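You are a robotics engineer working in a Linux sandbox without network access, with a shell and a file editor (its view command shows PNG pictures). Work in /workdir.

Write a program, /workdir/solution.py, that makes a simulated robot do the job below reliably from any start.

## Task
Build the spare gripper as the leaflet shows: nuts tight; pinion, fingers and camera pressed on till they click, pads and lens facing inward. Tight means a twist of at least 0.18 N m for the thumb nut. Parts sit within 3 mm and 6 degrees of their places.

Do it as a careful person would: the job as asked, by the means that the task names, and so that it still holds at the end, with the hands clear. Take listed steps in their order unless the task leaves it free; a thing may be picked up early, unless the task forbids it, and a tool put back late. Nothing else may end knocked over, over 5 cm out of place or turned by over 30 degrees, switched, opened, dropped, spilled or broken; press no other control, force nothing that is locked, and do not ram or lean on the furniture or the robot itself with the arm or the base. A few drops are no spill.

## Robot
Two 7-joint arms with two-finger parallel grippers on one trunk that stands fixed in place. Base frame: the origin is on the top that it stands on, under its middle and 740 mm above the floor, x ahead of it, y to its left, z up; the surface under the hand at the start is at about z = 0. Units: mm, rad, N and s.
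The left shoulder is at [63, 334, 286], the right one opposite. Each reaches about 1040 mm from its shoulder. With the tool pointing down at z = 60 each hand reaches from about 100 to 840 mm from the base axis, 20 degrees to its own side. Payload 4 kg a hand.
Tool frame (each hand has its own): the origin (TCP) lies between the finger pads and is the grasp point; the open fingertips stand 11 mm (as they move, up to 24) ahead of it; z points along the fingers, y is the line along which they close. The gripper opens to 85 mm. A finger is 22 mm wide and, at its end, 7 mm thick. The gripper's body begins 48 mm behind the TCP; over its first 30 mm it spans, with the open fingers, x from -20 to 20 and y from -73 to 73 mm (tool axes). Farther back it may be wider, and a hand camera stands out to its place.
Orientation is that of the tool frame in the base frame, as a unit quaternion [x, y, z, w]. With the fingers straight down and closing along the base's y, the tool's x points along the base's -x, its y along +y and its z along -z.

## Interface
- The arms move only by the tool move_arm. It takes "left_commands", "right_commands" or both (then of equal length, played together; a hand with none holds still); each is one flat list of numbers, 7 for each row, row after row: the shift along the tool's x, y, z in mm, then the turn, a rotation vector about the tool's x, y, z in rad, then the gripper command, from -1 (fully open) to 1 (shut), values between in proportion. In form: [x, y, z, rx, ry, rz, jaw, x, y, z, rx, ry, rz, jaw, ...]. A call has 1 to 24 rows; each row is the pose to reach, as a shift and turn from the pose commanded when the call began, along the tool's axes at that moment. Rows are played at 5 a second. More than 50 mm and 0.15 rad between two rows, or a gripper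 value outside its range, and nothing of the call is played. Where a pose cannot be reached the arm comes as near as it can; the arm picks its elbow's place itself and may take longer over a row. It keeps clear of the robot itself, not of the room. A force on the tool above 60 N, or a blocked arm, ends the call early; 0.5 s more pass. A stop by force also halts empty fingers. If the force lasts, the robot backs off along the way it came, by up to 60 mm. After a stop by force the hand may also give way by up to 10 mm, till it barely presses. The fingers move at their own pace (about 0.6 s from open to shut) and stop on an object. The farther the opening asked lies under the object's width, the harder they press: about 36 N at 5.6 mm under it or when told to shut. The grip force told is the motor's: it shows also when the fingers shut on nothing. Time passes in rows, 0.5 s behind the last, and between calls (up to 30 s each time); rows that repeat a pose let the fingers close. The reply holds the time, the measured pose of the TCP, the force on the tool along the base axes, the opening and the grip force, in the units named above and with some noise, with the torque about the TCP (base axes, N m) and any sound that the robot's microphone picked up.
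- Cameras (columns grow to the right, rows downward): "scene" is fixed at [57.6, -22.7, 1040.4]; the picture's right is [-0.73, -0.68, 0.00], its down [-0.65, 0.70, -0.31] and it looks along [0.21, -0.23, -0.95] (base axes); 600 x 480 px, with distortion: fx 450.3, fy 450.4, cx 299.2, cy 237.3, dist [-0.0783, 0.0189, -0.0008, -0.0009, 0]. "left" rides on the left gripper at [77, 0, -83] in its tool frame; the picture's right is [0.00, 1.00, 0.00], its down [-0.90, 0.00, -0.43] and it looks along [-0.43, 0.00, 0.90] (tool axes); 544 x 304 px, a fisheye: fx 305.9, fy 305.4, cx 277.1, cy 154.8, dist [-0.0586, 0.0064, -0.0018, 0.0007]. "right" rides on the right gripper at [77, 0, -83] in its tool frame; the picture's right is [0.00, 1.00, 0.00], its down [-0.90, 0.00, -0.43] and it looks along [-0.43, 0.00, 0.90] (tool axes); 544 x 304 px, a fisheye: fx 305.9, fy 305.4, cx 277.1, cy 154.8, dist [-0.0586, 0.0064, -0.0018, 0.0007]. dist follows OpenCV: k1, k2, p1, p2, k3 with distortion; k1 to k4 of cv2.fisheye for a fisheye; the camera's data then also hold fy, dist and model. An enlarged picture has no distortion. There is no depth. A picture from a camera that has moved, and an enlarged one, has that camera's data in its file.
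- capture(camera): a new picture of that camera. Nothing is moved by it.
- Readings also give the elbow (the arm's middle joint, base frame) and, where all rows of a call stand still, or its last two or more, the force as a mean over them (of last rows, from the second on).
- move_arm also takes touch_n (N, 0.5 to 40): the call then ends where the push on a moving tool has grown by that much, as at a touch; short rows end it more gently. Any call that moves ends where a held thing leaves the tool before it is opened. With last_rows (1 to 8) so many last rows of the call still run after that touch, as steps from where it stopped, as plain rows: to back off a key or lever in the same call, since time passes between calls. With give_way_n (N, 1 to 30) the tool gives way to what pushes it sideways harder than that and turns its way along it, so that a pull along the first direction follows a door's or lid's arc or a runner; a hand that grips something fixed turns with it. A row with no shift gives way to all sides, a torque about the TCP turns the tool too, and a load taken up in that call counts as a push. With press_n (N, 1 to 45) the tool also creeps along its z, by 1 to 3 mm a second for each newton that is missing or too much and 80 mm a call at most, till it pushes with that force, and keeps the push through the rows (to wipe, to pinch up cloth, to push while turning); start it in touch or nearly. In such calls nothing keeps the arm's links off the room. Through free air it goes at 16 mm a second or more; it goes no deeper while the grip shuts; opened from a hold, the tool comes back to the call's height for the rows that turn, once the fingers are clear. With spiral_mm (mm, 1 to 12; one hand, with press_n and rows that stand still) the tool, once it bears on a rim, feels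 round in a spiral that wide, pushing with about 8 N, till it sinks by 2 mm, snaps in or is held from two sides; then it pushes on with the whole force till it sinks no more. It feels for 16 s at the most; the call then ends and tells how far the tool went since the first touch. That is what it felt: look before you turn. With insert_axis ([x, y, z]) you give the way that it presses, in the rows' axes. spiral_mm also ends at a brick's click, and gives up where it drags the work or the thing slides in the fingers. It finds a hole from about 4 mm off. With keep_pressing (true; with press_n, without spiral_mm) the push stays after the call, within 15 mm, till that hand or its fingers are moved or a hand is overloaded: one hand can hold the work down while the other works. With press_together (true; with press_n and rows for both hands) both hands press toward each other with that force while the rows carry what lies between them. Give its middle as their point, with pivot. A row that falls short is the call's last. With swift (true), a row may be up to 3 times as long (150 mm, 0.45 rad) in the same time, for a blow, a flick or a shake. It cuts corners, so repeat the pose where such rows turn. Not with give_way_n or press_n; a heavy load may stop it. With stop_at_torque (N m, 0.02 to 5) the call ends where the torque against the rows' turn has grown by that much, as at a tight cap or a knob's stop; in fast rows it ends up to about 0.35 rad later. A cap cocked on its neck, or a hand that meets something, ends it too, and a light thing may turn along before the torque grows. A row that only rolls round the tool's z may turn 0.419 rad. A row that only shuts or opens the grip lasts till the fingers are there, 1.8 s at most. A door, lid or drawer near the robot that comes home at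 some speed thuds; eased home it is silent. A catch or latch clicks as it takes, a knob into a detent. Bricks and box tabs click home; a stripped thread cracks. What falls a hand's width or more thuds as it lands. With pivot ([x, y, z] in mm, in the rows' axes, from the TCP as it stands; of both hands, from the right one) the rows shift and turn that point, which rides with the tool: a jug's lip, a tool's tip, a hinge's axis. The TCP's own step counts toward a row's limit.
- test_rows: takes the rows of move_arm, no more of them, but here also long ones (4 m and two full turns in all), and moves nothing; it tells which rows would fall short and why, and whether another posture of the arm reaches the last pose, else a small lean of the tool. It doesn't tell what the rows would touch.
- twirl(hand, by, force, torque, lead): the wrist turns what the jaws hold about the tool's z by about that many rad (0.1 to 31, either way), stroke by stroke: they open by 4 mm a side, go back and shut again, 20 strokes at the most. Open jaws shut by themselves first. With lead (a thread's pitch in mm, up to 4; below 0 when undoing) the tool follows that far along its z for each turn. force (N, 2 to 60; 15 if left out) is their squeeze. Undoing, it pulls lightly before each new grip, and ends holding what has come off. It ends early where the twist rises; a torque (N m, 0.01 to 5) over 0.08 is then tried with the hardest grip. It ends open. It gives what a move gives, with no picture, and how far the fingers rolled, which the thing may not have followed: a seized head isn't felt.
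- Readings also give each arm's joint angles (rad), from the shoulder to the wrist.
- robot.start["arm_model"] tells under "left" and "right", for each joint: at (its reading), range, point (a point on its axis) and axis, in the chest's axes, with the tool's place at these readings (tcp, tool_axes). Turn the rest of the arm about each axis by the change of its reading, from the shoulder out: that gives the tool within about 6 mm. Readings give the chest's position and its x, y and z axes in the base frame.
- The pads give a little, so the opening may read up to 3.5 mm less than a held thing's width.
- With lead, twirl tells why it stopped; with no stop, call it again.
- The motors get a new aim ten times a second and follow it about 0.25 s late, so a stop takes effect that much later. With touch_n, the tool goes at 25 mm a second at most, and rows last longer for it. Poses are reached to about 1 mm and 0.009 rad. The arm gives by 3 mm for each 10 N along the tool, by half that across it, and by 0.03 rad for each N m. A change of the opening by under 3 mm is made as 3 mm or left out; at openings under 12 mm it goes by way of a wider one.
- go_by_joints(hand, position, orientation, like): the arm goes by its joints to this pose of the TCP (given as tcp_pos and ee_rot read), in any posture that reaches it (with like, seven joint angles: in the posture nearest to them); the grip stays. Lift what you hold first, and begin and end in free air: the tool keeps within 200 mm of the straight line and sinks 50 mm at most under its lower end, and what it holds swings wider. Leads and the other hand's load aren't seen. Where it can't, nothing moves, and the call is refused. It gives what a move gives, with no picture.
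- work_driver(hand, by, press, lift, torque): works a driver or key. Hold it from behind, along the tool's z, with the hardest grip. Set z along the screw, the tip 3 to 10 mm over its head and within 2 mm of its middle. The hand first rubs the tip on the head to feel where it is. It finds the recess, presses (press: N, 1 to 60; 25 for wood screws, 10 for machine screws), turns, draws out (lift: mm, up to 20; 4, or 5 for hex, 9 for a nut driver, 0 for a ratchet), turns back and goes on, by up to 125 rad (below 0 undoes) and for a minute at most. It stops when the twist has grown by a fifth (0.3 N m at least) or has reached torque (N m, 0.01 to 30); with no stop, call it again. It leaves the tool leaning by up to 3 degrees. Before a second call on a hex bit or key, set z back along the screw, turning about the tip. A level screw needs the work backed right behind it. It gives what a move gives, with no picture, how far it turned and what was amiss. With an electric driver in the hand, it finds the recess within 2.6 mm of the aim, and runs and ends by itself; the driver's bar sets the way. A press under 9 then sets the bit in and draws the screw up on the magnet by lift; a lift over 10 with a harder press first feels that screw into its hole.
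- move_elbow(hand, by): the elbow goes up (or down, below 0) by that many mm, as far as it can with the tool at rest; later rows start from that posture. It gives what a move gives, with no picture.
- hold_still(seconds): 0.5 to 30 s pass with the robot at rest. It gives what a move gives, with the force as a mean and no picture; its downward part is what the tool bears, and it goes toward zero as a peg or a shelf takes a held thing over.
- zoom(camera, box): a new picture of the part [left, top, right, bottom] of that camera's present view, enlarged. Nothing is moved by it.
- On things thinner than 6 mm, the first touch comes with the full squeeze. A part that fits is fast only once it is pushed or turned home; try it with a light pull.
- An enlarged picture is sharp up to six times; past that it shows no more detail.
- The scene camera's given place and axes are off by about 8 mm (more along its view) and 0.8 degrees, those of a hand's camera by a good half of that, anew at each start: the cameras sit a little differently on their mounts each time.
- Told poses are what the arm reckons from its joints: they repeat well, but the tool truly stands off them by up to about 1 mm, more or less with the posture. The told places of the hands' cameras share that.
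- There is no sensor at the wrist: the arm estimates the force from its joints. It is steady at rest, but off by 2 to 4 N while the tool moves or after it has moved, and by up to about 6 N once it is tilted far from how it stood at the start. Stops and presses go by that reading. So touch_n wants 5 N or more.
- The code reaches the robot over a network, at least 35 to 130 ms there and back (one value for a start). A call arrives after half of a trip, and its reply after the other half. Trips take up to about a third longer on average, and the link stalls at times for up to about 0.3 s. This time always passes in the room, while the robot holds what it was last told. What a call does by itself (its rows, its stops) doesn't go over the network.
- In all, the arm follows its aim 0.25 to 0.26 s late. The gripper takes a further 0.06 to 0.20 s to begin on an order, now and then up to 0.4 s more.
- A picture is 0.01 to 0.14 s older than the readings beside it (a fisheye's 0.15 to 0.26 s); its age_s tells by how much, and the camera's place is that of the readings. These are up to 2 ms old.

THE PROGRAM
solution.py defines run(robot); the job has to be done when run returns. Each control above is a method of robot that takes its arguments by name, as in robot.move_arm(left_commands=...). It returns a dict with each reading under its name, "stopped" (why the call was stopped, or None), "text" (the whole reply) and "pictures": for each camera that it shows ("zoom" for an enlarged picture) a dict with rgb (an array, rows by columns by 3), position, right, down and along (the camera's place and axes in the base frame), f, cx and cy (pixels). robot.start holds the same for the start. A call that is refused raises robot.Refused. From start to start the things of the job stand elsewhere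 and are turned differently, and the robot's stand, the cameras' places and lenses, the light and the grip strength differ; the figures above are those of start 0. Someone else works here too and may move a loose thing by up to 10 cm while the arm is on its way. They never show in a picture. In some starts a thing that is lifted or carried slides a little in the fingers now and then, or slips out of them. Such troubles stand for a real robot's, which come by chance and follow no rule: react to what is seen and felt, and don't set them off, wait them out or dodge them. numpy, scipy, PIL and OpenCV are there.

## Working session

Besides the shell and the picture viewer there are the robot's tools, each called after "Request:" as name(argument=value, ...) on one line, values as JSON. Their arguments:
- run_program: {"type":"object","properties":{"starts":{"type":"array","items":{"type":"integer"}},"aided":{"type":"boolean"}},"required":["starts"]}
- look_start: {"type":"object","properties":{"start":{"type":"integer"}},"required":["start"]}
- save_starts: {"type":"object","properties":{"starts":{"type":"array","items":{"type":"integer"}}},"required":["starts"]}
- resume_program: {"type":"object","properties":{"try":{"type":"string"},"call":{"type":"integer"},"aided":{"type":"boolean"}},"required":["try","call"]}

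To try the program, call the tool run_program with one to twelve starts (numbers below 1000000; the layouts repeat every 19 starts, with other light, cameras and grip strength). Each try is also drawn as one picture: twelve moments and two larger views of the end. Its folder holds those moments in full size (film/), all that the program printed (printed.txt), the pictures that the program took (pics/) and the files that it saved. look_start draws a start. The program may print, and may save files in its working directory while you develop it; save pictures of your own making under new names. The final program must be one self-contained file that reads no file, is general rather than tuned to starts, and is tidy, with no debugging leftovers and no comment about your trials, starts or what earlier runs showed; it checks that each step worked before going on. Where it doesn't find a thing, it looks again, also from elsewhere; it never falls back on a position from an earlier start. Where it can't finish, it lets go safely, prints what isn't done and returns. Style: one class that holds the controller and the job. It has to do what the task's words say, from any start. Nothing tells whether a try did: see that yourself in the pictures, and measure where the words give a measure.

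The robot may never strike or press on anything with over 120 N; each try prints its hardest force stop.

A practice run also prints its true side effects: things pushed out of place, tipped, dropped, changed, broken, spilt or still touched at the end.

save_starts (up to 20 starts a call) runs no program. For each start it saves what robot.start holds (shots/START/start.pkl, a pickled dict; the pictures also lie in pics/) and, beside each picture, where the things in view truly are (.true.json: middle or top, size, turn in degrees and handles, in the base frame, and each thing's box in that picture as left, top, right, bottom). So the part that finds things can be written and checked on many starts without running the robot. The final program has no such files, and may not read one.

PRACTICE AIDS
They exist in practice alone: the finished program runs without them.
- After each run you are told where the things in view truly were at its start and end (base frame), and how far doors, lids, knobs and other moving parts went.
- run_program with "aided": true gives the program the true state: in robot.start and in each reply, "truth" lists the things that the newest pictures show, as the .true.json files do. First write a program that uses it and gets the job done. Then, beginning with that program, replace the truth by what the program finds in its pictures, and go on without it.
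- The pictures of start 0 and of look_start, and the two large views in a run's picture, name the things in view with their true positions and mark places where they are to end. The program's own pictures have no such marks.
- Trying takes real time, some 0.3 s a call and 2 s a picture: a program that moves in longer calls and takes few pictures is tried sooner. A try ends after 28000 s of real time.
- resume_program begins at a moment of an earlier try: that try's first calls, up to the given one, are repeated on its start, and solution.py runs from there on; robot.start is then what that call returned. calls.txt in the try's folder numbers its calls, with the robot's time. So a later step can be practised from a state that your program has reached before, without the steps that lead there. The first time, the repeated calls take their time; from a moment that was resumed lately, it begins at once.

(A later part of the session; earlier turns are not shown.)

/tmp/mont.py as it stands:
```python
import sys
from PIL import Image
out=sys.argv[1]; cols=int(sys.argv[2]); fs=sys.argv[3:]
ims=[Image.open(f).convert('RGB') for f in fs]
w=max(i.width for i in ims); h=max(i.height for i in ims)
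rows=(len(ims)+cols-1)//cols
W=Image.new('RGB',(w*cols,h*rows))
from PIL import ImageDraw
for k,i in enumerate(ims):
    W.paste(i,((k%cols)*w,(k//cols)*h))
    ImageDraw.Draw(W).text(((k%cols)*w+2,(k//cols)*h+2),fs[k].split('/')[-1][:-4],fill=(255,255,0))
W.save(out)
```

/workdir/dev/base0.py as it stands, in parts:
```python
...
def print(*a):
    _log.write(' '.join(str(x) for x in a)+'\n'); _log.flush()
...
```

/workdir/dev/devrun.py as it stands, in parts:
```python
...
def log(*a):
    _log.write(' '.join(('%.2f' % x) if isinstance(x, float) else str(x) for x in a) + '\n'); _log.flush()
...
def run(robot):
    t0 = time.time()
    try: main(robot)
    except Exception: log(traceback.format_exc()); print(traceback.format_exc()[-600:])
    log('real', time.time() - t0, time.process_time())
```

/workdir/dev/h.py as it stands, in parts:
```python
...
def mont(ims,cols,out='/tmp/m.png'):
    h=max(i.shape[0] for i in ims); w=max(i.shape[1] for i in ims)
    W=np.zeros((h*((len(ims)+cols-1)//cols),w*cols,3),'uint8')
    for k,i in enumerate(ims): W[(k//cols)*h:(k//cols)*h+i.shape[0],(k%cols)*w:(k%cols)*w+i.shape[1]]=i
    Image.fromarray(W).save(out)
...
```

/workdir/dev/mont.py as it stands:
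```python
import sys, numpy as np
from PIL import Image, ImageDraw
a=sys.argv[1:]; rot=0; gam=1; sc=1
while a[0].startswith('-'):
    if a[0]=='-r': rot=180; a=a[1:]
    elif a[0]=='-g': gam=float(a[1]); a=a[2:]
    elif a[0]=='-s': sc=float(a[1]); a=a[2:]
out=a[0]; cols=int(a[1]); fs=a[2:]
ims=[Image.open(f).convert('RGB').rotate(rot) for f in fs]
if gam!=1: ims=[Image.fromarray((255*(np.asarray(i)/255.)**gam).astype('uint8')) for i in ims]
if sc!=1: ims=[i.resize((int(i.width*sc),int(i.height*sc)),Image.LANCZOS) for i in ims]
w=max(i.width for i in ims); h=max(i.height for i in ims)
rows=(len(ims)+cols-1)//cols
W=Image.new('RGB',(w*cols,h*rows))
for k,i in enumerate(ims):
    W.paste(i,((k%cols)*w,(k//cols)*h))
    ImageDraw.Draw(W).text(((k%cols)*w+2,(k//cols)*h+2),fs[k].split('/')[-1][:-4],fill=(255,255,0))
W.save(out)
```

Request:
run_program(starts=[14,15,17,18,43,47,48,49], aided=true)

```text
start 14: the program ran to its end; ended at 1511 s after 845 calls; force stops 0; side effects: none; picture: runs/025_start14/film.png
truly, at the start (base frame, mm): servo motor middle [466.0, -159.0, 23.0], turned -30.0 degrees; toothed rack middle [452.0, 55.0, 16.0], turned -4.0 degrees; toothed rack middle [443.0, 207.0, 16.0], turned -65.0 degrees; slotted cover middle [313.0, -260.0, 21.0], turned -90.0 degrees; camera bracket middle [257.0, -310.0, 47.0], turned -90.0 degrees; thumb nut middle [401.0, -43.0, 8.0], turned 89.0 degrees; gripper finger middle [200.0, -392.0, 10.0], turned -164.0 degrees; thumb nut middle [57.0, 123.0, 8.0], turned 83.0 degrees; gripper finger middle [147.0, -149.0, 15.0], turned 14.0 degrees; brass pinion middle [77.0, -70.0, 5.0], turned -143.0 degrees; wrist camera middle [226.0, -250.0, 21.0], turned 56.0 degrees; gripper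 leaflet middle [617.0, -129.0, 133.0], turned -90.0 degrees; gripper housing middle [249.0, -70.0, 47.0], turned -90.0 degrees
truly, at the end (base frame, mm): servo motor middle [237.0, -70.0, 47.0], turned -90.0 degrees; toothed rack middle [229.0, -69.0, 78.0], turned -90.0 degrees; toothed rack middle [246.0, -70.0, 78.0], turned 90.0 degrees; slotted cover middle [238.0, -70.0, 75.0], turned -90.0 degrees; camera bracket middle [297.0, -70.0, 59.0], turned -90.0 degrees; thumb nut middle [237.0, 4.0, 85.0], turned 61.0 degrees; gripper finger middle [237.0, -35.0, 112.0], turned -91.0 degrees; thumb nut middle [237.0, -144.0, 85.0], turned 63.0 degrees; gripper finger middle [237.0, -103.0, 112.0], turned 91.0 degrees; wrist camera middle [295.0, -70.0, 101.0], turned -90.0 degrees; small peg board middle [262.0, 291.0, 79.0], turned 180.0 degrees; stand foot middle [246.0, 550.0, 21.0], turned -90.0 degrees; hexagon plug middle [211.0, 398.0, 18.0], turned -90.0 degrees; hexagon plug middle [301.0, 398.0, 18.0], turned -90.0 degrees; hexagon plug middle [211.0, 338.0, 18.0], turned -90.0 degrees; hexagon plug middle [301.0, 338.0, 18.0], turned -90.0 degrees
#604 first finger: the finger does not go in
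#845 The gripper is built.

start 15: the program ran to its end; ended at 446 s after 275 calls; force stops 0; side effects: none; picture: runs/025_start15/film.png
truly, at the start (base frame, mm): servo motor middle [70.0, 196.0, 29.0], turned -50.0 degrees; toothed rack middle [168.0, 185.0, 20.0], turned -128.0 degrees; toothed rack middle [160.0, -202.0, 20.0], turned 74.0 degrees; slotted cover middle [417.0, -178.0, 21.0], turned -46.0 degrees; camera bracket middle [401.0, -250.0, 47.0], turned -45.0 degrees; thumb nut middle [120.0, 56.0, 14.0], turned -141.0 degrees; gripper finger middle [272.0, 81.0, 13.0], turned 166.0 degrees; thumb nut middle [56.0, 93.0, 14.0], turned 142.0 degrees; gripper finger middle [196.0, 71.0, 16.0], turned -168.0 degrees; brass pinion middle [12.0, 125.0, 8.0], turned -118.0 degrees; wrist camera middle [494.0, -304.0, 15.0], turned -36.0 degrees; gripper leaflet middle [544.0, 127.0, 133.0], turned -37.0 degrees; gripper housing middle [226.0, -85.0, 47.0], turned -45.0 degrees
truly, at the end (base frame, mm): servo motor middle [217.0, -94.0, 47.0], turned -45.0 degrees; toothed rack middle [168.0, 185.0, 20.0], turned -128.0 degrees; toothed rack middle [160.0, -202.0, 20.0], turned 74.0 degrees; slotted cover middle [417.0, -178.0, 21.0], turned -46.0 degrees; camera bracket middle [401.0, -250.0, 47.0], turned -45.0 degrees; thumb nut middle [120.0, 56.0, 14.0], turned -141.0 degrees; gripper finger middle [272.0, 81.0, 13.0], turned 166.0 degrees; thumb nut middle [56.0, 93.0, 14.0], turned 142.0 degrees; gripper finger middle [196.0, 71.0, 16.0], turned -168.0 degrees; brass pinion middle [12.0, 125.0, 8.0], turned -118.0 degrees; wrist camera middle [494.0, -304.0, 15.0], turned -36.0 degrees; stand leaflet middle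 [100.0, 665.0, 133.0], turned -45.0 degrees
#110 pinion: the pinion is not where it was
#130 pinion: the pinion is not where it was
#155 pinion: the pinion is not where it was
#174 pinion: the pinion is not where it was
#199 pinion: the pinion is not where it was
#218 pinion: the pinion is not where it was
#238 pinion: the pinion is not where it was
#268 pinion: the pinion is not where it was
#275 Not done: pinion, first rack, second rack, cover, first nut, second nut, first finger, second finger, bracket, camera

start 17: the program ran to its end; ended at 1528 s after 925 calls; force stops 0; side effects: none; picture: runs/025_start17/film.png
truly, at the start (base frame, mm): servo motor middle [254.0, 83.0, 23.0], turned 162.0 degrees; toothed rack middle [154.0, 119.0, 19.0], turned -12.0 degrees; toothed rack middle [66.0, 179.0, 22.0], turned 13.0 degrees; slotted cover middle [351.0, -176.0, 21.0], turned -49.0 degrees; camera bracket middle [330.0, -250.0, 47.0], turned -45.0 degrees; thumb nut middle [88.0, 79.0, 14.0], turned 133.0 degrees; gripper finger middle [422.0, -60.0, 10.0], turned -173.0 degrees; thumb nut middle [-125.0, -22.0, 8.0], turned 145.0 degrees; gripper finger middle [203.0, 2.0, 16.0], turned -152.0 degrees; brass pinion middle [-51.0, 136.0, 7.0], turned -68.0 degrees; wrist camera middle [198.0, -252.0, 21.0], turned -86.0 degrees; gripper leaflet middle [519.0, 134.0, 133.0], turned -41.0 degrees; gripper housing middle [155.0, -85.0, 47.0], turned -45.0 degrees
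truly, at the end (base frame, mm): servo motor middle [146.0, -94.0, 47.0], turned 135.0 degrees; toothed rack middle [141.0, -101.0, 78.0], turned -45.0 degrees; slotted cover middle [146.0, -94.0, 75.0], turned -45.0 degrees; camera bracket middle [188.0, -52.0, 59.0], turned -45.0 degrees; thumb nut middle [198.0, -146.0, 85.0], turned 110.0 degrees; gripper finger middle [170.0, -117.0, 112.0], turned 135.0 degrees; thumb nut middle [93.0, -42.0, 85.0], turned 168.0 degrees; gripper finger middle [123.0, -72.0, 112.0], turned -44.0 degrees; wrist camera middle [187.0, -54.0, 101.0], turned -45.0 degrees; stand foot middle [-286.0, 351.0, 21.0], turned -45.0 degrees; stand leaflet middle [29.0, 665.0, 133.0], turned -45.0 degrees; stand gusset middle [-426.0, 585.0, 59.0], turned -45.0 degrees; stand upright middle [-385.0, 469.0, 13.0], turned -45.0 degrees
#71 motor: the right arm was stopped on its way: stopped (right hand): the held thing left the tool; the commanded pose is now the measured one
#312 first nut: the left arm was stopped on its way: stopped (left hand): the held thing left the tool; the commanded pose is now the measured one
#925 The gripper is built.

start 18: the program ran to its end; ended at 1462 s after 814 calls; force stops 0; side effects: none; picture: runs/025_start18/film.png
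truly, at the start (base frame, mm): servo motor middle [62.0, -83.0, 27.0], turned 169.0 degrees; toothed rack middle [110.0, 167.0, 22.0], turned 145.0 degrees; toothed rack middle [251.0, 167.0, 16.0], turned -9.0 degrees; slotted cover middle [422.0, -158.0, 21.0], turned -45.0 degrees; camera bracket middle [401.0, -250.0, 47.0], turned -45.0 degrees; thumb nut middle [303.0, 94.0, 8.0], turned -115.0 degrees; gripper finger middle [305.0, -1.0, 16.0], turned 110.0 degrees; thumb nut middle [74.0, 75.0, 14.0], turned -174.0 degrees; gripper finger middle [159.0, 52.0, 16.0], turned -22.0 degrees; brass pinion middle [158.0, -159.0, 10.0], turned -121.0 degrees; wrist camera middle [183.0, -302.0, 15.0], turned 152.0 degrees; gripper leaflet middle [428.0, 273.0, 133.0], turned -53.0 degrees; gripper housing middle [226.0, -85.0, 47.0], turned -45.0 degrees
truly, at the end (base frame, mm): servo motor middle [217.0, -94.0, 47.0], turned 135.0 degrees; toothed rack middle [223.0, -89.0, 78.0], turned 135.0 degrees; toothed rack middle [211.0, -99.0, 78.0], turned -45.0 degrees; slotted cover middle [218.0, -94.0, 75.0], turned -45.0 degrees; camera bracket middle [259.0, -52.0, 59.0], turned -45.0 degrees; thumb nut middle [164.0, -42.0, 85.0], turned -141.0 degrees; gripper finger middle [241.0, -118.0, 112.0], turned 135.0 degrees; thumb nut middle [269.0, -146.0, 85.0], turned 163.0 degrees; gripper finger middle [193.0, -70.0, 112.0], turned -45.0 degrees; wrist camera middle [258.0, -54.0, 101.0], turned -45.0 degrees; stand leaflet middle [100.0, 665.0, 133.0], turned -45.0 degrees
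#58 getting ready: no free way for the right arm
#107 motor: the hand met something on its way down
#814 The gripper is built.

start 43: the program ran to its end; ended at 1444 s after 832 calls; force stops 0; side effects: none; picture: runs/025_start43/film.png
truly, at the start (base frame, mm): servo motor middle [225.0, -158.0, 29.0], turned -106.0 degrees; toothed rack middle [381.0, -181.0, 16.0], turned -80.0 degrees; toothed rack middle [359.0, -470.0, 17.0], turned -45.0 degrees; slotted cover middle [267.0, -669.0, 21.0], turned -98.0 degrees; camera bracket middle [207.0, -710.0, 47.0], turned -90.0 degrees; thumb nut middle [378.0, -322.0, 8.0], turned -86.0 degrees; gripper finger middle [-4.0, -667.0, 10.0], turned -7.0 degrees; thumb nut middle [22.0, -503.0, 8.0], turned -150.0 degrees; gripper finger middle [172.0, -303.0, 16.0], turned 154.0 degrees; brass pinion middle [59.0, -413.0, 5.0], turned -27.0 degrees; wrist camera middle [376.0, -590.0, 15.0], turned -91.0 degrees; small peg board middle [212.0, -109.0, 79.0], turned 180.0 degrees; stand leaflet middle [641.0, 150.0, 133.0], turned -90.0 degrees; hexagon plug middle [251.0, -62.0, 18.0], turned -90.0 degrees; hexagon plug middle [251.0, -2.0, 18.0], turned -90.0 degrees; gripper housing middle [199.0, -470.0, 47.0], turned -90.0 degrees
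truly, at the end (base frame, mm): servo motor middle [187.0, -470.0, 47.0], turned 90.0 degrees; toothed rack middle [195.0, -470.0, 78.0], turned 90.0 degrees; toothed rack middle [179.0, -471.0, 78.0], turned -90.0 degrees; slotted cover middle [188.0, -471.0, 75.0], turned -90.0 degrees; camera bracket middle [247.0, -470.0, 59.0], turned -90.0 degrees; thumb nut middle [187.0, -544.0, 85.0], turned -121.0 degrees; gripper finger middle [188.0, -438.0, 112.0], turned -90.0 degrees; thumb nut middle [187.0, -396.0, 85.0], turned -154.0 degrees; gripper finger middle [187.0, -504.0, 112.0], turned 90.0 degrees; brass pinion middle [187.0, -470.0, 67.0], turned -25.0 degrees; wrist camera middle [245.0, -470.0, 101.0], turned -89.0 degrees; stand upright middle [215.0, 363.0, 13.0], turned -90.0 degrees; stand upright middle [210.0, 304.0, 13.0], turned -90.0 degrees; stand foot middle [196.0, 150.0, 21.0], turned -90.0 degrees
#301 first nut: the jaws did not close on the nut as planned
#745 bracket: the bracket did not come up with the hand
#832 The gripper is built.

start 47: the program ran to its end; ended at 747 s after 275 calls; force stops 0; side effects: none; picture: runs/025_start47/film.png
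truly, at the start (base frame, mm): servo motor middle [256.0, 198.0, 23.0], turned -152.0 degrees; toothed rack middle [457.0, 13.0, 16.0], turned -40.0 degrees; toothed rack middle [155.0, 206.0, 19.0], turned 106.0 degrees; slotted cover middle [422.0, -158.0, 21.0], turned -45.0 degrees; camera bracket middle [401.0, -250.0, 47.0], turned -45.0 degrees; thumb nut middle [91.0, -161.0, 8.0], turned -52.0 degrees; gripper finger middle [339.0, 47.0, 10.0], turned -113.0 degrees; thumb nut middle [98.0, 38.0, 14.0], turned 46.0 degrees; gripper finger middle [545.0, -97.0, 10.0], turned 50.0 degrees; brass pinion middle [-28.0, 87.0, 8.0], turned -69.0 degrees; wrist camera middle [527.0, -279.0, 15.0], turned -48.0 degrees; gripper leaflet middle [476.0, 211.0, 133.0], turned -41.0 degrees; gripper housing middle [226.0, -85.0, 47.0], turned -45.0 degrees
truly, at the end (base frame, mm): servo motor middle [217.0, -94.0, 47.0], turned 135.0 degrees; toothed rack middle [457.0, 13.0, 16.0], turned -40.0 degrees; toothed rack middle [155.0, 206.0, 19.0], turned 106.0 degrees; slotted cover middle [422.0, -158.0, 21.0], turned -45.0 degrees; camera bracket middle [401.0, -250.0, 47.0], turned -45.0 degrees; thumb nut middle [91.0, -161.0, 8.0], turned -52.0 degrees; gripper finger middle [339.0, 47.0, 10.0], turned -113.0 degrees; thumb nut middle [98.0, 38.0, 14.0], turned 46.0 degrees; gripper finger middle [545.0, -97.0, 10.0], turned 50.0 degrees; brass pinion middle [-28.0, 87.0, 8.0], turned -69.0 degrees; wrist camera middle [527.0, -279.0, 15.0], turned -48.0 degrees; stand leaflet middle [100.0, 665.0, 133.0], turned -45.0 degrees
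#123 pinion: the arm cannot follow the way down
#145 pinion: the arm cannot follow the way down
#164 pinion: the arm cannot follow the way down
#183 pinion: the arm cannot follow the way down
#209 pinion: the arm cannot follow the way down
#228 pinion: the arm cannot follow the way down
#246 pinion: the arm cannot follow the way down
#269 pinion: the arm cannot follow the way down
#275 Not done: pinion, first rack, second rack, cover, first nut, second nut, first finger, second finger, bracket, camera

start 48: the program ran to its end; ended at 1498 s after 806 calls; force stops 0; side effects: none; picture: runs/025_start48/film.png
truly, at the start (base frame, mm): servo motor middle [256.0, 54.0, 23.0], turned -147.0 degrees; toothed rack middle [24.0, -101.0, 21.0], turned 37.0 degrees; toothed rack middle [133.0, 123.0, 22.0], turned 51.0 degrees; slotted cover middle [434.0, -236.0, 21.0], turned -45.0 degrees; camera bracket middle [401.0, -320.0, 47.0], turned -45.0 degrees; thumb nut middle [-32.0, -197.0, 8.0], turned -104.0 degrees; gripper finger middle [200.0, -263.0, 16.0], turned 4.0 degrees; thumb nut middle [62.0, -242.0, 8.0], turned -139.0 degrees; gripper finger middle [361.0, -367.0, 16.0], turned 89.0 degrees; brass pinion middle [-66.0, -58.0, 5.0], turned 69.0 degrees; wrist camera middle [309.0, -98.0, 21.0], turned -83.0 degrees; gripper leaflet middle [445.0, 88.0, 133.0], turned -42.0 degrees; gripper housing middle [226.0, -156.0, 47.0], turned -45.0 degrees
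truly, at the end (base frame, mm): servo motor middle [217.0, -164.0, 47.0], turned 135.0 degrees; toothed rack middle [211.0, -170.0, 78.0], turned -45.0 degrees; toothed rack middle [223.0, -159.0, 78.0], turned 135.0 degrees; slotted cover middle [218.0, -165.0, 75.0], turned -45.0 degrees; camera bracket middle [259.0, -122.0, 59.0], turned -45.0 degrees; thumb nut middle [165.0, -112.0, 85.0], turned -135.0 degrees; gripper finger middle [241.0, -188.0, 112.0], turned 135.0 degrees; thumb nut middle [269.0, -217.0, 85.0], turned 166.0 degrees; gripper finger middle [193.0, -140.0, 112.0], turned -45.0 degrees; wrist camera middle [257.0, -124.0, 101.0], turned -45.0 degrees; stand leaflet middle [99.0, 594.0, 133.0], turned -45.0 degrees
#107 pinion: the arm cannot follow the way down
#806 The gripper is built.

start 49: the program ran to its end; ended at 1496 s after 767 calls; force stops 0; side effects: none; picture: runs/025_start49/film.png
truly, at the start (base frame, mm): servo motor middle [172.0, -207.0, 27.0], turned -147.0 degrees; toothed rack middle [10.0, -216.0, 16.0], turned 132.0 degrees; toothed rack middle [271.0, -222.0, 20.0], turned -173.0 degrees; slotted cover middle [287.0, -710.0, 21.0], turned -90.0 degrees; camera bracket middle [207.0, -760.0, 47.0], turned -90.0 degrees; thumb nut middle [43.0, -435.0, 8.0], turned 123.0 degrees; gripper finger middle [31.0, -557.0, 10.0], turned -90.0 degrees; thumb nut middle [-32.0, -459.0, 8.0], turned 100.0 degrees; gripper finger middle [321.0, -551.0, 15.0], turned 95.0 degrees; brass pinion middle [387.0, -425.0, 5.0], turned 113.0 degrees; wrist camera middle [334.0, -480.0, 19.0], turned 130.0 degrees; stand leaflet middle [641.0, 100.0, 133.0], turned -90.0 degrees; gripper housing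 middle [199.0, -520.0, 47.0], turned -90.0 degrees; small peg board middle [212.0, -159.0, 79.0], turned 180.0 degrees; hexagon plug middle [251.0, -52.0, 18.0], turned -90.0 degrees; hexagon plug middle [251.0, -112.0, 18.0], turned -90.0 degrees
truly, at the end (base frame, mm): servo motor middle [187.0, -520.0, 47.0], turned 91.0 degrees; toothed rack middle [179.0, -520.0, 78.0], turned -90.0 degrees; toothed rack middle [271.0, -222.0, 20.0], turned -173.0 degrees; slotted cover middle [287.0, -710.0, 21.0], turned -90.0 degrees; camera bracket middle [207.0, -760.0, 47.0], turned -90.0 degrees; thumb nut middle [43.0, -435.0, 8.0], turned 123.0 degrees; gripper finger middle [31.0, -557.0, 10.0], turned -90.0 degrees; thumb nut middle [-32.0, -459.0, 8.0], turned 100.0 degrees; gripper finger middle [321.0, -551.0, 15.0], turned 95.0 degrees; brass pinion middle [187.0, -520.0, 67.0], turned 101.0 degrees; wrist camera middle [345.0, -497.0, 15.0], turned 111.0 degrees; stand gusset middle [262.0, 365.0, 59.0], turned -90.0 degrees; stand gusset middle [152.0, 365.0, 59.0], turned -90.0 degrees; stand upright middle [215.0, 313.0, 13.0], turned -90.0 degrees; stand upright middle [210.0, 254.0, 13.0], turned -90.0 degrees
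#190 first rack: the right arm was stopped on its way: stopped (right hand): the held thing left the tool; the commanded pose is now the measured one
#249 first rack: the rack is not where it was
#309 first rack: the rack is not where it was
#369 first rack: the rack is not where it was
#429 first rack: the rack is not where it was
#536 first rack: the rack is not where it was
#627 second rack: the rack is not where it was
#646 second rack: the rack is not where it was
#665 second rack: the rack is not where it was
#684 second rack: the rack is not where it was
#703 second rack: the rack is not where it was
#722 second rack: the rack is not where it was
#741 second rack: the rack is not where it was
#760 second rack: the rack is not where it was
#767 Not done: second rack, cover, first nut, second nut, first finger, second finger, bracket, camera
```

```bash
cd /workdir; cat > dev/ctx.sh <<'EOF'
#!/bin/bash
# ctx.sh run pattern before [nth] : log lines before a trouble
d=/workdir/runs/$1; n=$(grep -n "$2" $d/log.txt | sed -n "${4:-1}p" | cut -d: -f1)
head -n $((n+${A:-0})) $d/log.txt | grep -v "${V:-hold_\|every row is in\|SAVED}" | sed 's/ M \[[^]]*\]//; s/ g [0-9.]*//' | tail -n $(($3+1)) | cut -c1-${W:-200}
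EOF
chmod +x dev/ctx.sh; dev/ctx.sh 025_start15 "not where" 9; echo; W=420 dev/ctx.sh 025_start47 "cannot follow" 4; W=420 dev/ctx.sh 025_start47 "cannot follow" 3 2;  W=420 dev/ctx.sh 025_start48 "cannot follow" 3; echo; dev/ctx.sh 025_start49 "held thing left" 10; dev/ctx.sh 025_start49 "not where" 9
```

```text
  #103 163.20 go_by r  [-275.85   56.6   104.95] lean 29 F [1.0, -2.1, -0.9] w 85.20 [ 1.24  0.78 -0.07  1.54 -0.45  1.12  1.11] 
ident 28 [-300.   10.    8.] ['pinion'] pinion 0.97/279 pinion 0.48/-10 TRUE [ 0.6  0.4 -0.5] tilt 16 cpu 1.98
fit 29 pinion share 0.97 len 597 change [ 0.22 -0.04  0.48 -0.11  0.28  0.14]
LOCATED pinion [-299.78    9.86    8.97] tilt 16 TRUE [ 0.6  0.4 -0.5] tilt 16
plan 2.80 right leans 8.73 7.53 w 26 gc 0.70 hov 100 to [ 0.11  0.42 62.4 ] cpu 3.91
  #106 173.00 go_by r  [-299.78   14.88  131.43] lean 9 F [-1.2, 0.3, 0.3] w 85.20 [1.72 0.63 0.   1.58 0.09 1.06 0.72] 
  #108 174.30 move_ r  [-299.71   14.81  131.03] lean 9 F [-1.2, 0.2, 0.3] w 38.10  
  #109 175.50 move_ r  [-298.7    12.42   85.83] lean 9 F [-1.1, -0.3, 0.9] w 38.10  
fit 30 pinion share 0.00 len 0 change [ 0.  0.  0. -0. -0.  0.]
TROUBLE pinion: the pinion is not where it was

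  #120 212.30 go_by r  [   5.61 -108.25  317.86] lean 34 F [-0.2, -0.8, -0.6] w 85.10 [ 1.72 -0.22 -0.23  2.18  0.47  1.49 -0.35] 
  #121 215.10 go_by r  [-273.05  177.84  467.78] lean 50 F [-0.1, 1.6, -0.2] w 85.10 [ 1.66  0.18 -0.11  1.5   0.82  1.03 -0.92] 
  #122 219.30 go_by r  [-281.93    5.39  115.16] lean 23 F [-1.7, 0.1, -1.8] w 85.10 [ 1.43  0.69 -0.01  1.61 -0.35  1.11 -1.25] 
  #123 219.30 test_ r  [-281.93    5.39  115.16] lean 23 F [-1.7, 0.1, -1.8] w 85.10  right hand would fall short: row 4, 5 (row 4: the arm would meet the robot's body; short by 5.0 mm and 0.0 rad; no clear posture reaches the last pose from here)
TROUBLE pinion: the arm cannot follow the way down
  #143 291.90 go_by r  [-230.93  167.32  182.89] lean 9 F [-1.3, 0.9, 0.0] w 85.10 [ 1.45  0.53  0.2   1.58 -0.22  0.91 -1.19] 
  #144 293.40 go_by r  [-282.      5.6   116.06] lean 23 F [-2.6, -0.4, -1.8] w 85.10 [ 1.42  0.69 -0.01  1.61 -0.36  1.11 -1.25] 
  #145 293.40 test_ r  [-282.      5.6   116.06] lean 23 F [-2.6, -0.4, -1.8] w 85.10  right hand would fall short: row 4, 5 (row 4: the arm would meet the robot's body; short by 5.0 mm and 0.0 rad; no clear posture reaches the last pose from here)
TROUBLE pinion: the arm cannot follow the way down
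plan 4.17 left leans 22.48 22.47 w 26 gc 0.99 hov 165 to [ 0.38  0.32 62.4 ] cpu 15.37
  #106 184.70 go_by l  [-268.26 -130.27  191.49] lean 22 F [1.6, -0.2, -0.9] w 85.10 [ 1.79  0.63  0.    1.43 -0.11  1.46 -0.26] 
  #107 184.70 test_ l  [-268.26 -130.27  191.49] lean 22 F [1.6, -0.2, -0.9] w 85.10  left hand would fall short: row 6, 7 (row 6: the arm would meet the robot's body; short by 9.0 mm and 0.0 rad; another posture of the arm reaches the last pose)
TROUBLE pinion: the arm cannot follow the way down

  #179 287.90 move_ r  [-280.8  -166.57   91.63] lean 38 F [2.1, -0.4, 0.3] w 24.10  
fit 40 rack share 0.78 len 273 change [ 0.2  -0.23  0.04  0.01  0.01 -0.01]
  #181 288.70 move_ r  [-280.8  -166.67   91.73] lean 38 F [2.2, -0.4, 0.3] w 24.10  
  #182 291.90 move_ r {'touch_n': 10} [-281.07 -166.91   36.63] lean 38 F [2.6, -0.8, 1.6] w 24.10  
  #183 293.00 move_ r  [-281.07 -166.91   36.53] lean 38 F [2.5, -0.7, 1.9] w 11.80  
  #184 294.40 move_ r {'touch_n': 18} [-281.14 -166.83   56.83] lean 38 F [2.8, -0.7, -1.7] w 11.80  
  #185 295.90 move_ r  [-281.17 -167.29  111.43] lean 38 F [3.2, 0.5, -1.8] w 11.80  
load 41 True share 0.69 [-0.25  0.08 -0.09  0.17  0.1   0.14]
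  #188 302.30 go_by r  [-380.33 -262.8   254.96] lean 23 F [2.7, -3.8, -0.4] w 11.80 [ 0.74 -0.41 -0.6   2.35 -0.68  1.19 -0.15] 
  #189 305.40 go_by r  [-327.38   50.69  241.93] lean 29 F [1.9, -0.2, -0.4] w 11.80 [-0.13  0.04 -0.18  2.2  -0.45  1.21 -0.17] 
  #190 308.00 go_by r  [-95.25  66.23 183.24] lean 35 F [3.8, 0.0, 0.8] w 0.00 [-0.96  0.36 -0.09  2.09 -0.28  1.23 -0.19] stopped (right hand): the held thing left the tool; the commanded pose is now
  #242 416.40 go_by r  [-293.46  171.39  136.82] lean 30 F [2.0, -2.4, 0.5] w 24.80 [ 0.1   0.59 -0.03  1.8  -0.21  1.23  1.6 ] 
ident 59 [-298.  107.   16.] ['rack'] rack 0.80/197 rack 0.42/-52 TRUE [ 0.1 -0.2 -0.8] tilt 16 cpu 0.98
fit 60 rack share 0.80 len 654 change [-0.06 -0.16 -0.02  0.04  0.09  0.01]
LOCATED rack [-298.16   84.44   21.43] tilt 16 TRUE [ 0.1 -0.2 -0.8] tilt 16
plan 3.75 right leans 8.56 7.56 w 12 gc 0.55 hov 75 to [-34.  -0.  62.] cpu 0.73
  #245 422.00 go_by r  [-298.2   119.21  121.87] lean 8 F [3.2, -2.5, -0.7] w 24.80 [0.58 0.27 0.01 2.29 0.22 0.65 0.96] 
  #247 422.80 move_ r  [-297.8   119.11  121.47] lean 9 F [3.1, -2.1, -0.6] w 24.80  
  #248 424.40 move_ r  [-298.73  118.93  101.27] lean 9 F [1.7, -1.4, 0.9] w 24.80  
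fit 61 rack share 0.00 len 0 change [-0. -0.  0.  0. -0.  0.]
TROUBLE first rack: the rack is not where it was
```

```bash
cd /workdir && dev/ctx.sh 025_start14 "does not go in" 42 | cut -c1-170; echo; dev/ctx.sh 025_start18 "no free way" 5;  dev/ctx.sh 025_start18 "met something" 12; grep -c . runs/025_start47/calls.txt; sed -n 120,125p runs/025_start47/calls.txt
```

```text
  #568 1086.70 go_by r  [-26.13 290.04 239.12] lean 50 F [-2.3, -1.1, -0.6] w 22.40 [ 0.31  0.31 -0.12  2.18  0.83 -0.3  -0.06] 
  #569 1090.00 go_by r  [ 49.43 236.74 125.02] lean 13 F [0.4, 1.4, -0.3] w 22.40 [ 0.48  0.48 -0.06  1.94  0.22  0.54 -0.26] 
  #570 1093.20 go_by r  [-34.57  14.64 164.06] lean 38 F [2.0, -1.0, -1.8] w 22.40 [ 0.66  0.64  0.    1.68 -0.39  1.39 -0.47] 
fit 85 housing share 0.82 len 234 change [ 0.18 -0.34  0.01  0.01  0.   -0.03]
fit 86 rack share 0.88 len 76 change [ 0.19 -1.08  0.    0.    0.    0.15]
load 87 True share 0.80 [-0.37 -0.13 -0.4  -0.32 -0.81  0.24]
  #577 1096.30 move_ r  [-34.    14.93 127.17] lean 46 F [2.3, -1.0, 0.2] w 22.40  
  #578 1097.50 move_ r {'touch_n': 6} [-34.2   15.22 125.47] lean 46 F [2.5, -1.4, -0.2] w 22.40  stopped in row 3 (right hand): TOUCH
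left [-0.34  0.31 17.71]
  #579 1099.70 move_ r {'press_n': 8} [-34.2   15.62 125.27] lean 46 F [0.1, -2.5, 3.8] w 22.40  
left [-0.34  0.71 17.51]
  #580 1105.50 move_ r {'press_n': 8, 'spiral_mm': 2.5} [-35.99  17.92 114.67] lean 45 F [1.3, -1.1, 1.4] w 22.40  the right tool went since the first touch: [2.4, 1.5, -
STOPPED 580 move_arm stopped in row 8 (right hand): it sank and bears again, or is held from two sides; the commanded pose is now the measured one
left [-2.14  3.01  6.91]
  #581 1106.50 move_ r  [-34.1   15.43 127.87] lean 46 F [1.1, -0.7, -2.3] w 22.40  
  #582 1107.50 move_ r  [-34.02  15.04 164.67] lean 38 F [1.5, -0.6, -2.0] w 22.40  
fit 88 housing share 0.90 len 255 change [ 0.   -0.16 -0.    0.01  0.01  0.03]
fit 89 rack share 0.89 len 76 change [-0.74 -0.11  0.   -0.    0.    0.06]
load 90 True share 0.78 [-0.11  0.04 -0.19  0.01 -0.46 -0.02]
  #588 1110.50 move_ r  [-34.33  14.78 127.38] lean 46 F [2.8, -1.0, -0.5] w 22.40  
  #589 1111.70 move_ r {'touch_n': 6} [-34.43  15.68 125.48] lean 46 F [3.3, -1.6, 0.3] w 22.40  stopped in row 3 (right hand): TOUCH
left [ 0.23  1.03 17.84]
  #590 1113.90 move_ r {'press_n': 8} [-34.73  15.68 125.18] lean 46 F [3.7, -1.6, 8.7] w 22.40  
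left [-0.07  1.03 17.54]
  #591 1118.70 move_ r {'press_n': 8, 'spiral_mm': 2.5} [-34.12  17.78 113.88] lean 45 F [1.2, -1.2, 1.6] w 22.40  the right tool went since the first touch: [2.3, -0.4, 
STOPPED 591 move_arm stopped in row 8 (right hand): it sank and bears again, or is held from two sides; the commanded pose is now the measured one
left [0.54 3.12 6.24]
  #592 1119.70 move_ r  [-34.93  14.78 127.58] lean 45 F [0.7, -1.6, -2.1] w 22.40  
  #593 1120.70 move_ r  [-34.65  14.4  163.88] lean 38 F [1.3, -1.0, -1.5] w 22.40  
fit 91 housing share 0.89 len 160 change [ 0.09 -0.3  -0.28  0.    0.   -0.03]
fit 92 rack share 0.84 len 76 change [ 0.44 -0.72  0.    0.    0.    0.09]
load 93 True share 0.80 [ 0.05 -0.02 -0.09  0.02  1.82 -0.09]
  #599 1123.70 move_ r  [-34.52  14.67 127.06] lean 47 F [1.7, -1.0, -0.6] w 22.40  
  #600 1124.90 move_ r {'touch_n': 6} [-34.82  14.77 125.66] lean 47 F [1.7, -1.0, 0.2] w 22.40  stopped in row 3 (right hand): TOUCH
left [-0.6   0.57 18.41]
  #601 1127.10 move_ r {'press_n': 8} [-35.02  14.67 125.46] lean 47 F [2.7, -1.7, 7.0] w 22.40  
left [-0.8   0.47 18.21]
  #602 1132.20 move_ r {'press_n': 8, 'spiral_mm': 2.5} [-33.61  18.06 115.36] lean 47 F [2.1, -1.4, 0.5] w 22.40  the right tool went since the first touch: [3.6, -1.2, 
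STOPPED 602 move_arm stopped in row 8 (right hand): it sank and bears again, or is held from two sides; the commanded pose is now the measured one
left [0.61 3.87 8.11]
  #603 1133.20 move_ r  [-34.32  13.87 127.16] lean 47 F [2.9, -1.8, -1.4] w 22.40  
  #604 1134.20 move_ r  [-34.24  14.97 164.56] lean 38 F [0.9, -1.4, -1.6] w 22.40  
TROUBLE first finger: the finger does not go in

survey 8 10 parts
  #54 77.50 go_by r  [ 130.16 -174.81  236.31] lean 55 F [-0.1, -0.3, 1.6] w 85.30 [ 0.63  0.42 -0.43  2.18  0.35  1.56 -1.18] 
  #55 81.30 go_by r  [-154.86 -288.69  223.07] lean 43 F [0.5, 0.6, -0.7] w 85.30 [ 1.4  -0.41 -1.62  2.4   0.43  0.87 -0.98] 
  #56 86.10 go_by r  [-431.28 -275.3   253.11] lean 30 F [0.0, 0.0, -0.1] w 85.30 [ 2.58  0.7  -0.02  1.15  0.4   1.64 -1.11] 
survey 14 10 parts
TROUBLE getting ready: no free way for the right arm
  #97 153.70 move_ l  [  6.54   0.3  118.79] lean 17 F [0.1, -0.1, -2.3] w 29.90  
  #98 157.30 move_ l {'touch_n': 6} [ 6.73 -0.22 69.49] lean 16 F [1.6, -0.3, 0.2] w 29.90  stopped in row 14 (left hand): TOUCH
left [ 1.05 -0.17  2.23]
  #99 159.50 move_ l {'press_n': 8} [ 6.8  -0.29 69.39] lean 17 F [1.4, 0.3, 7.8] w 29.90  
left [ 1.12 -0.25  2.13]
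  #100 176.30 move_ l {'press_n': 8, 'spiral_mm': 2.5} [ 6.8  -1.14 69.29] lean 16 F [4.5, 3.2, 4.8] w 29.90  the left tool went since the first touch: [-0.8, -0.5, -0.3]
left [ 1.12 -1.09  2.03]
  #101 177.90 move_ l  [  2.73  -2.54 115.  ] lean 17 F [2.3, 0.4, -1.3] w 29.90  
  #102 178.90 move_ l  [  3.45  -3.38 139.1 ] lean 16 F [0.6, -0.4, -2.3] w 29.90  
fit 24 housing share 0.84 len 1412 change [-0.35  1.75  0.2   0.07 -0.03 -0.03]
load 25 True share 0.61 [-0.13 -0.05  0.06 -0.09  0.86  0.13]
  #107 181.50 move_ l  [  4.1   -2.49 115.33] lean 18 F [0.9, 0.5, -1.8] w 29.90  
TROUBLE motor: the hand met something on its way down
273
120 212.3 s go_by_joints
121 215.1 s go_by_joints
122 219.3 s go_by_joints
123 219.3 s test_rows
124 220.4 s hold_still
125 221.2 s move_arm
```

```bash
cd /workdir && awk '/===== first finger/{p=1} p' runs/025_start14/log.txt | sed 's/ M \[[^]]*\]//; s/ g [0-9.]*//' | grep -v "hold_\|test_\|go_by" | cut -c1-150 | head -16; python dev/mont.py -s 0.6 /tmp/m.png 3 runs/025_start14/f083*.jpg runs/025_start14/f084*.jpg runs/025_start14/f087*.jpg
```

```text
===== first finger 977.10
ident 76 [ 71. -90.  17.] ['finger'] finger 0.89/322 finger 0.51/8 TRUE [ 0.1 -0.3  0.2] tilt 89 cpu 0.88
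fit 77 finger share 0.89 len 815 change [ 0.4  -1.2   0.69  0.14  0.15  0.53]
LOCATED finger [ 78.95 -90.31  15.22] tilt 89 TRUE [ 0.1 -0.3  0.2] tilt 89
plan 2.03 left leans 20.52 2.81 w 22 gc 0.30 hov 75 to [-13.81 179.6   11.87] cpu 12.60
  #526 1019.20 move_ l  [  66.24 -127.19  100.79] lean 20 F [1.4, -0.7, 0.3] w 34.00  
  #527 1020.20 move_ l  [  63.57 -120.18   81.59] lean 20 F [0.7, -0.5, 0.0] w 34.00  
fit 78 finger share 0.84 len 289 change [-0.03  0.2  -0.85  0.12 -0.02 -0.1 ]
  #529 1021.20 move_ l  [  63.67 -120.18   81.89] lean 20 F [0.7, -0.4, 0.0] w 34.00  
  #530 1024.40 move_ l {'touch_n': 10} [  58.75 -101.29   30.78] lean 20 F [1.4, 0.0, -0.8] w 34.00  
  #531 1025.60 move_ l  [  58.64 -101.79   30.38] lean 20 F [1.5, 0.0, -0.5] w 21.90  
  #532 1027.20 move_ l {'touch_n': 18} [  60.42 -108.79   49.38] lean 20 F [2.0, 0.0, -0.4] w 21.90  
  #533 1028.90 move_ l  [  66.33 -127.19  101.49] lean 20 F [2.0, -0.2, -0.1] w 21.90  
load 79 True share 0.72 [ 0.39 -0.11  0.08 -0.27  1.38 -0.08]
load 80 True share 0.85 [-0.05 -0.07 -0.07 -0.39 -0.18  0.02]
  #541 1037.60 move_ l  [ -0.33 179.08  36.37] lean 4 F [2.6, -0.5, -0.2] w 21.90  
```

View /tmp/m.png

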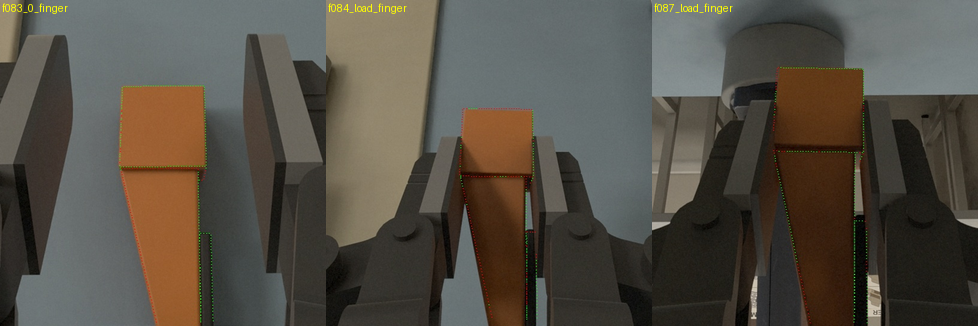

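```bash
cd /workdir && grep -A12 "^fit 83" runs/025_start14/log.txt | sed 's/ M \[[^]]*\]//; s/ g [0-9.]*//' | grep -v "hold_\|test_\|go_by" | cut -c1-150; grep -h "^load" runs/025_*/log.txt | python -c "
import sys,re,numpy as np
A=[]
for l in sys.stdin:
    v=[float(x) for x in re.search(r'\[(.*)\]',l)[1].split()]; A.append([float(l.split()[4])]+v)
A=np.array(A); np.set_printoptions(precision=2,suppress=True); print(len(A)); print(A[(abs(A[:,5])>2.2)|(np.linalg.norm(A[:,1:4],axis=1)>1.8)]); print(np.percentile(A[:,0],[2,10,25,50]))"
```

```text
fit 83 finger share 0.78 len 220 change [-0.12  0.03  0.39  0.01  0.12 -0.02]
  #561 1075.00 move_ r  [ 17.72 178.77  79.09] lean 55 F [-2.3, -0.6, 0.5] w 34.30  
  #562 1078.00 move_ r {'touch_n': 10} [ 18.28 179.56  23.99] lean 55 F [-1.4, 1.5, 1.1] w 34.30  
  #563 1079.30 move_ r  [ 18.18 179.76  24.69] lean 55 F [-0.9, 1.5, 2.9] w 22.40  
  #564 1080.70 move_ r {'touch_n': 18} [ 18.86 178.76  44.69] lean 55 F [-1.9, -0.6, -0.8] w 22.40  
  #565 1082.50 move_ r  [ 17.89 178.97  99.59] lean 55 F [-1.3, -1.0, -1.2] w 22.40  
load 84 True share 0.56 [ 0.23 -0.1   0.49 -0.67  9.19  0.64]
fit 85 housing share 0.82 len 234 change [ 0.18 -0.34  0.01  0.01  0.   -0.03]
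160
[[ 0.56  0.23 -0.1   0.49 -0.67  9.19  0.64]
 [ 0.61  3.48 -0.09 -6.01  0.1  -0.85 -0.17]
 [ 0.71 -5.45  0.13  8.48  0.63  1.18  0.41]
 [ 0.84 -0.17 -0.05 -0.13  0.09 -3.85 -0.27]
 [ 0.76  1.25 -0.11  0.2  -0.21 -3.83 -0.15]
 [ 0.64  0.1   0.05  0.25 -0.3  14.5   0.39]
 [ 0.77 -0.42 -0.31 -0.44 -0.52 -4.78  0.41]
 [ 0.75  0.28 -0.01  2.44  0.05 -0.   -0.05]
 [ 0.87  0.14 -0.06  3.72  0.1   1.   -0.15]
 [ 0.51 -7.89  0.02  1.07  0.14  4.8   0.06]
 [ 0.68  5.13  0.22 -1.41 -0.1  -7.07  0.15]
 [ 0.79 -0.36  0.03 -0.19 -0.14  5.03 -0.04]]
[0.56 0.66 0.74 0.79]
```

```bash
cd /workdir && python - <<'EOF'
import sys,re,glob,numpy as np,subprocess
fs=[]
for f in sorted(glob.glob('runs/025_*/log.txt')):
    L=[l.strip() for l in open(f) if l.startswith(('load','plan','left','TROUBLE'))]
    for i,l in enumerate(L):
        if not l.startswith('load'): continue
        v=np.array([float(x) for x in re.search(r'\[(.*)\]',l)[1].split()])
        if abs(v[4])>3 or np.linalg.norm(v[:3])>3:
            p=glob.glob(f[:-7]+'f%03d_load*.jpg'%int(l.split()[1]))[0]; fs.append(p); print(p[9:],l[5:],'| first' if L[i-1].startswith('plan') else '| later','|',L[i+1][:70])
subprocess.run(['python','dev/mont.py','-s','0.45','/tmp/m.png','4']+fs)
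EOF
```

```text
start14/f084_load_finger.jpg 84 True share 0.56 [ 0.23 -0.1   0.49 -0.67  9.19  0.64] | first | load 87 True share 0.80 [-0.37 -0.13 -0.4  -0.32 -0.81  0.24]
start18/f094_load_finger.jpg 94 True share 0.61 [ 3.48 -0.09 -6.01  0.1  -0.85 -0.17] | first | load 97 True share 0.71 [-5.45  0.13  8.48  0.63  1.18  0.41]
start18/f097_load_finger.jpg 97 True share 0.71 [-5.45  0.13  8.48  0.63  1.18  0.41] | later | left [-0.28 -0.55 -1.12]
start48/f082_load_finger.jpg 82 True share 0.84 [-0.17 -0.05 -0.13  0.09 -3.85 -0.27] | later | left [ 0.76 -0.72  2.21]
start48/f087_load_finger.jpg 87 True share 0.76 [ 1.25 -0.11  0.2  -0.21 -3.83 -0.15] | later | left [0.79 0.02 1.14]
start48/f100_load_finger.jpg 100 True share 0.64 [ 0.1   0.05  0.25 -0.3  14.5   0.39] | first | load 101 True share 0.77 [-0.42 -0.31 -0.44 -0.52 -4.78  0.41]
start48/f101_load_finger.jpg 101 True share 0.77 [-0.42 -0.31 -0.44 -0.52 -4.78  0.41] | later | left [-0.28  0.79  2.25]
start48/f125_load_camera.jpg 125 True share 0.87 [ 0.14 -0.06  3.72  0.1   1.   -0.15] | later | left [-0.47  0.43  0.96]
start49/f174_load_rack.jpg 174 True share 0.51 [-7.89  0.02  1.07  0.14  4.8   0.06] | first | load 175 True share 0.68 [ 5.13  0.22 -1.41 -0.1  -7.07  0.15]
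start49/f175_load_rack.jpg 175 True share 0.68 [ 5.13  0.22 -1.41 -0.1  -7.07  0.15] | later | left [0.18 0.34 2.05]
start49/f179_load_rack.jpg 179 True share 0.79 [-0.36  0.03 -0.19 -0.14  5.03 -0.04] | first | load 181 True share 0.75 [-0.01  0.   -0.01 -0.11  0.45 -0.02]
```

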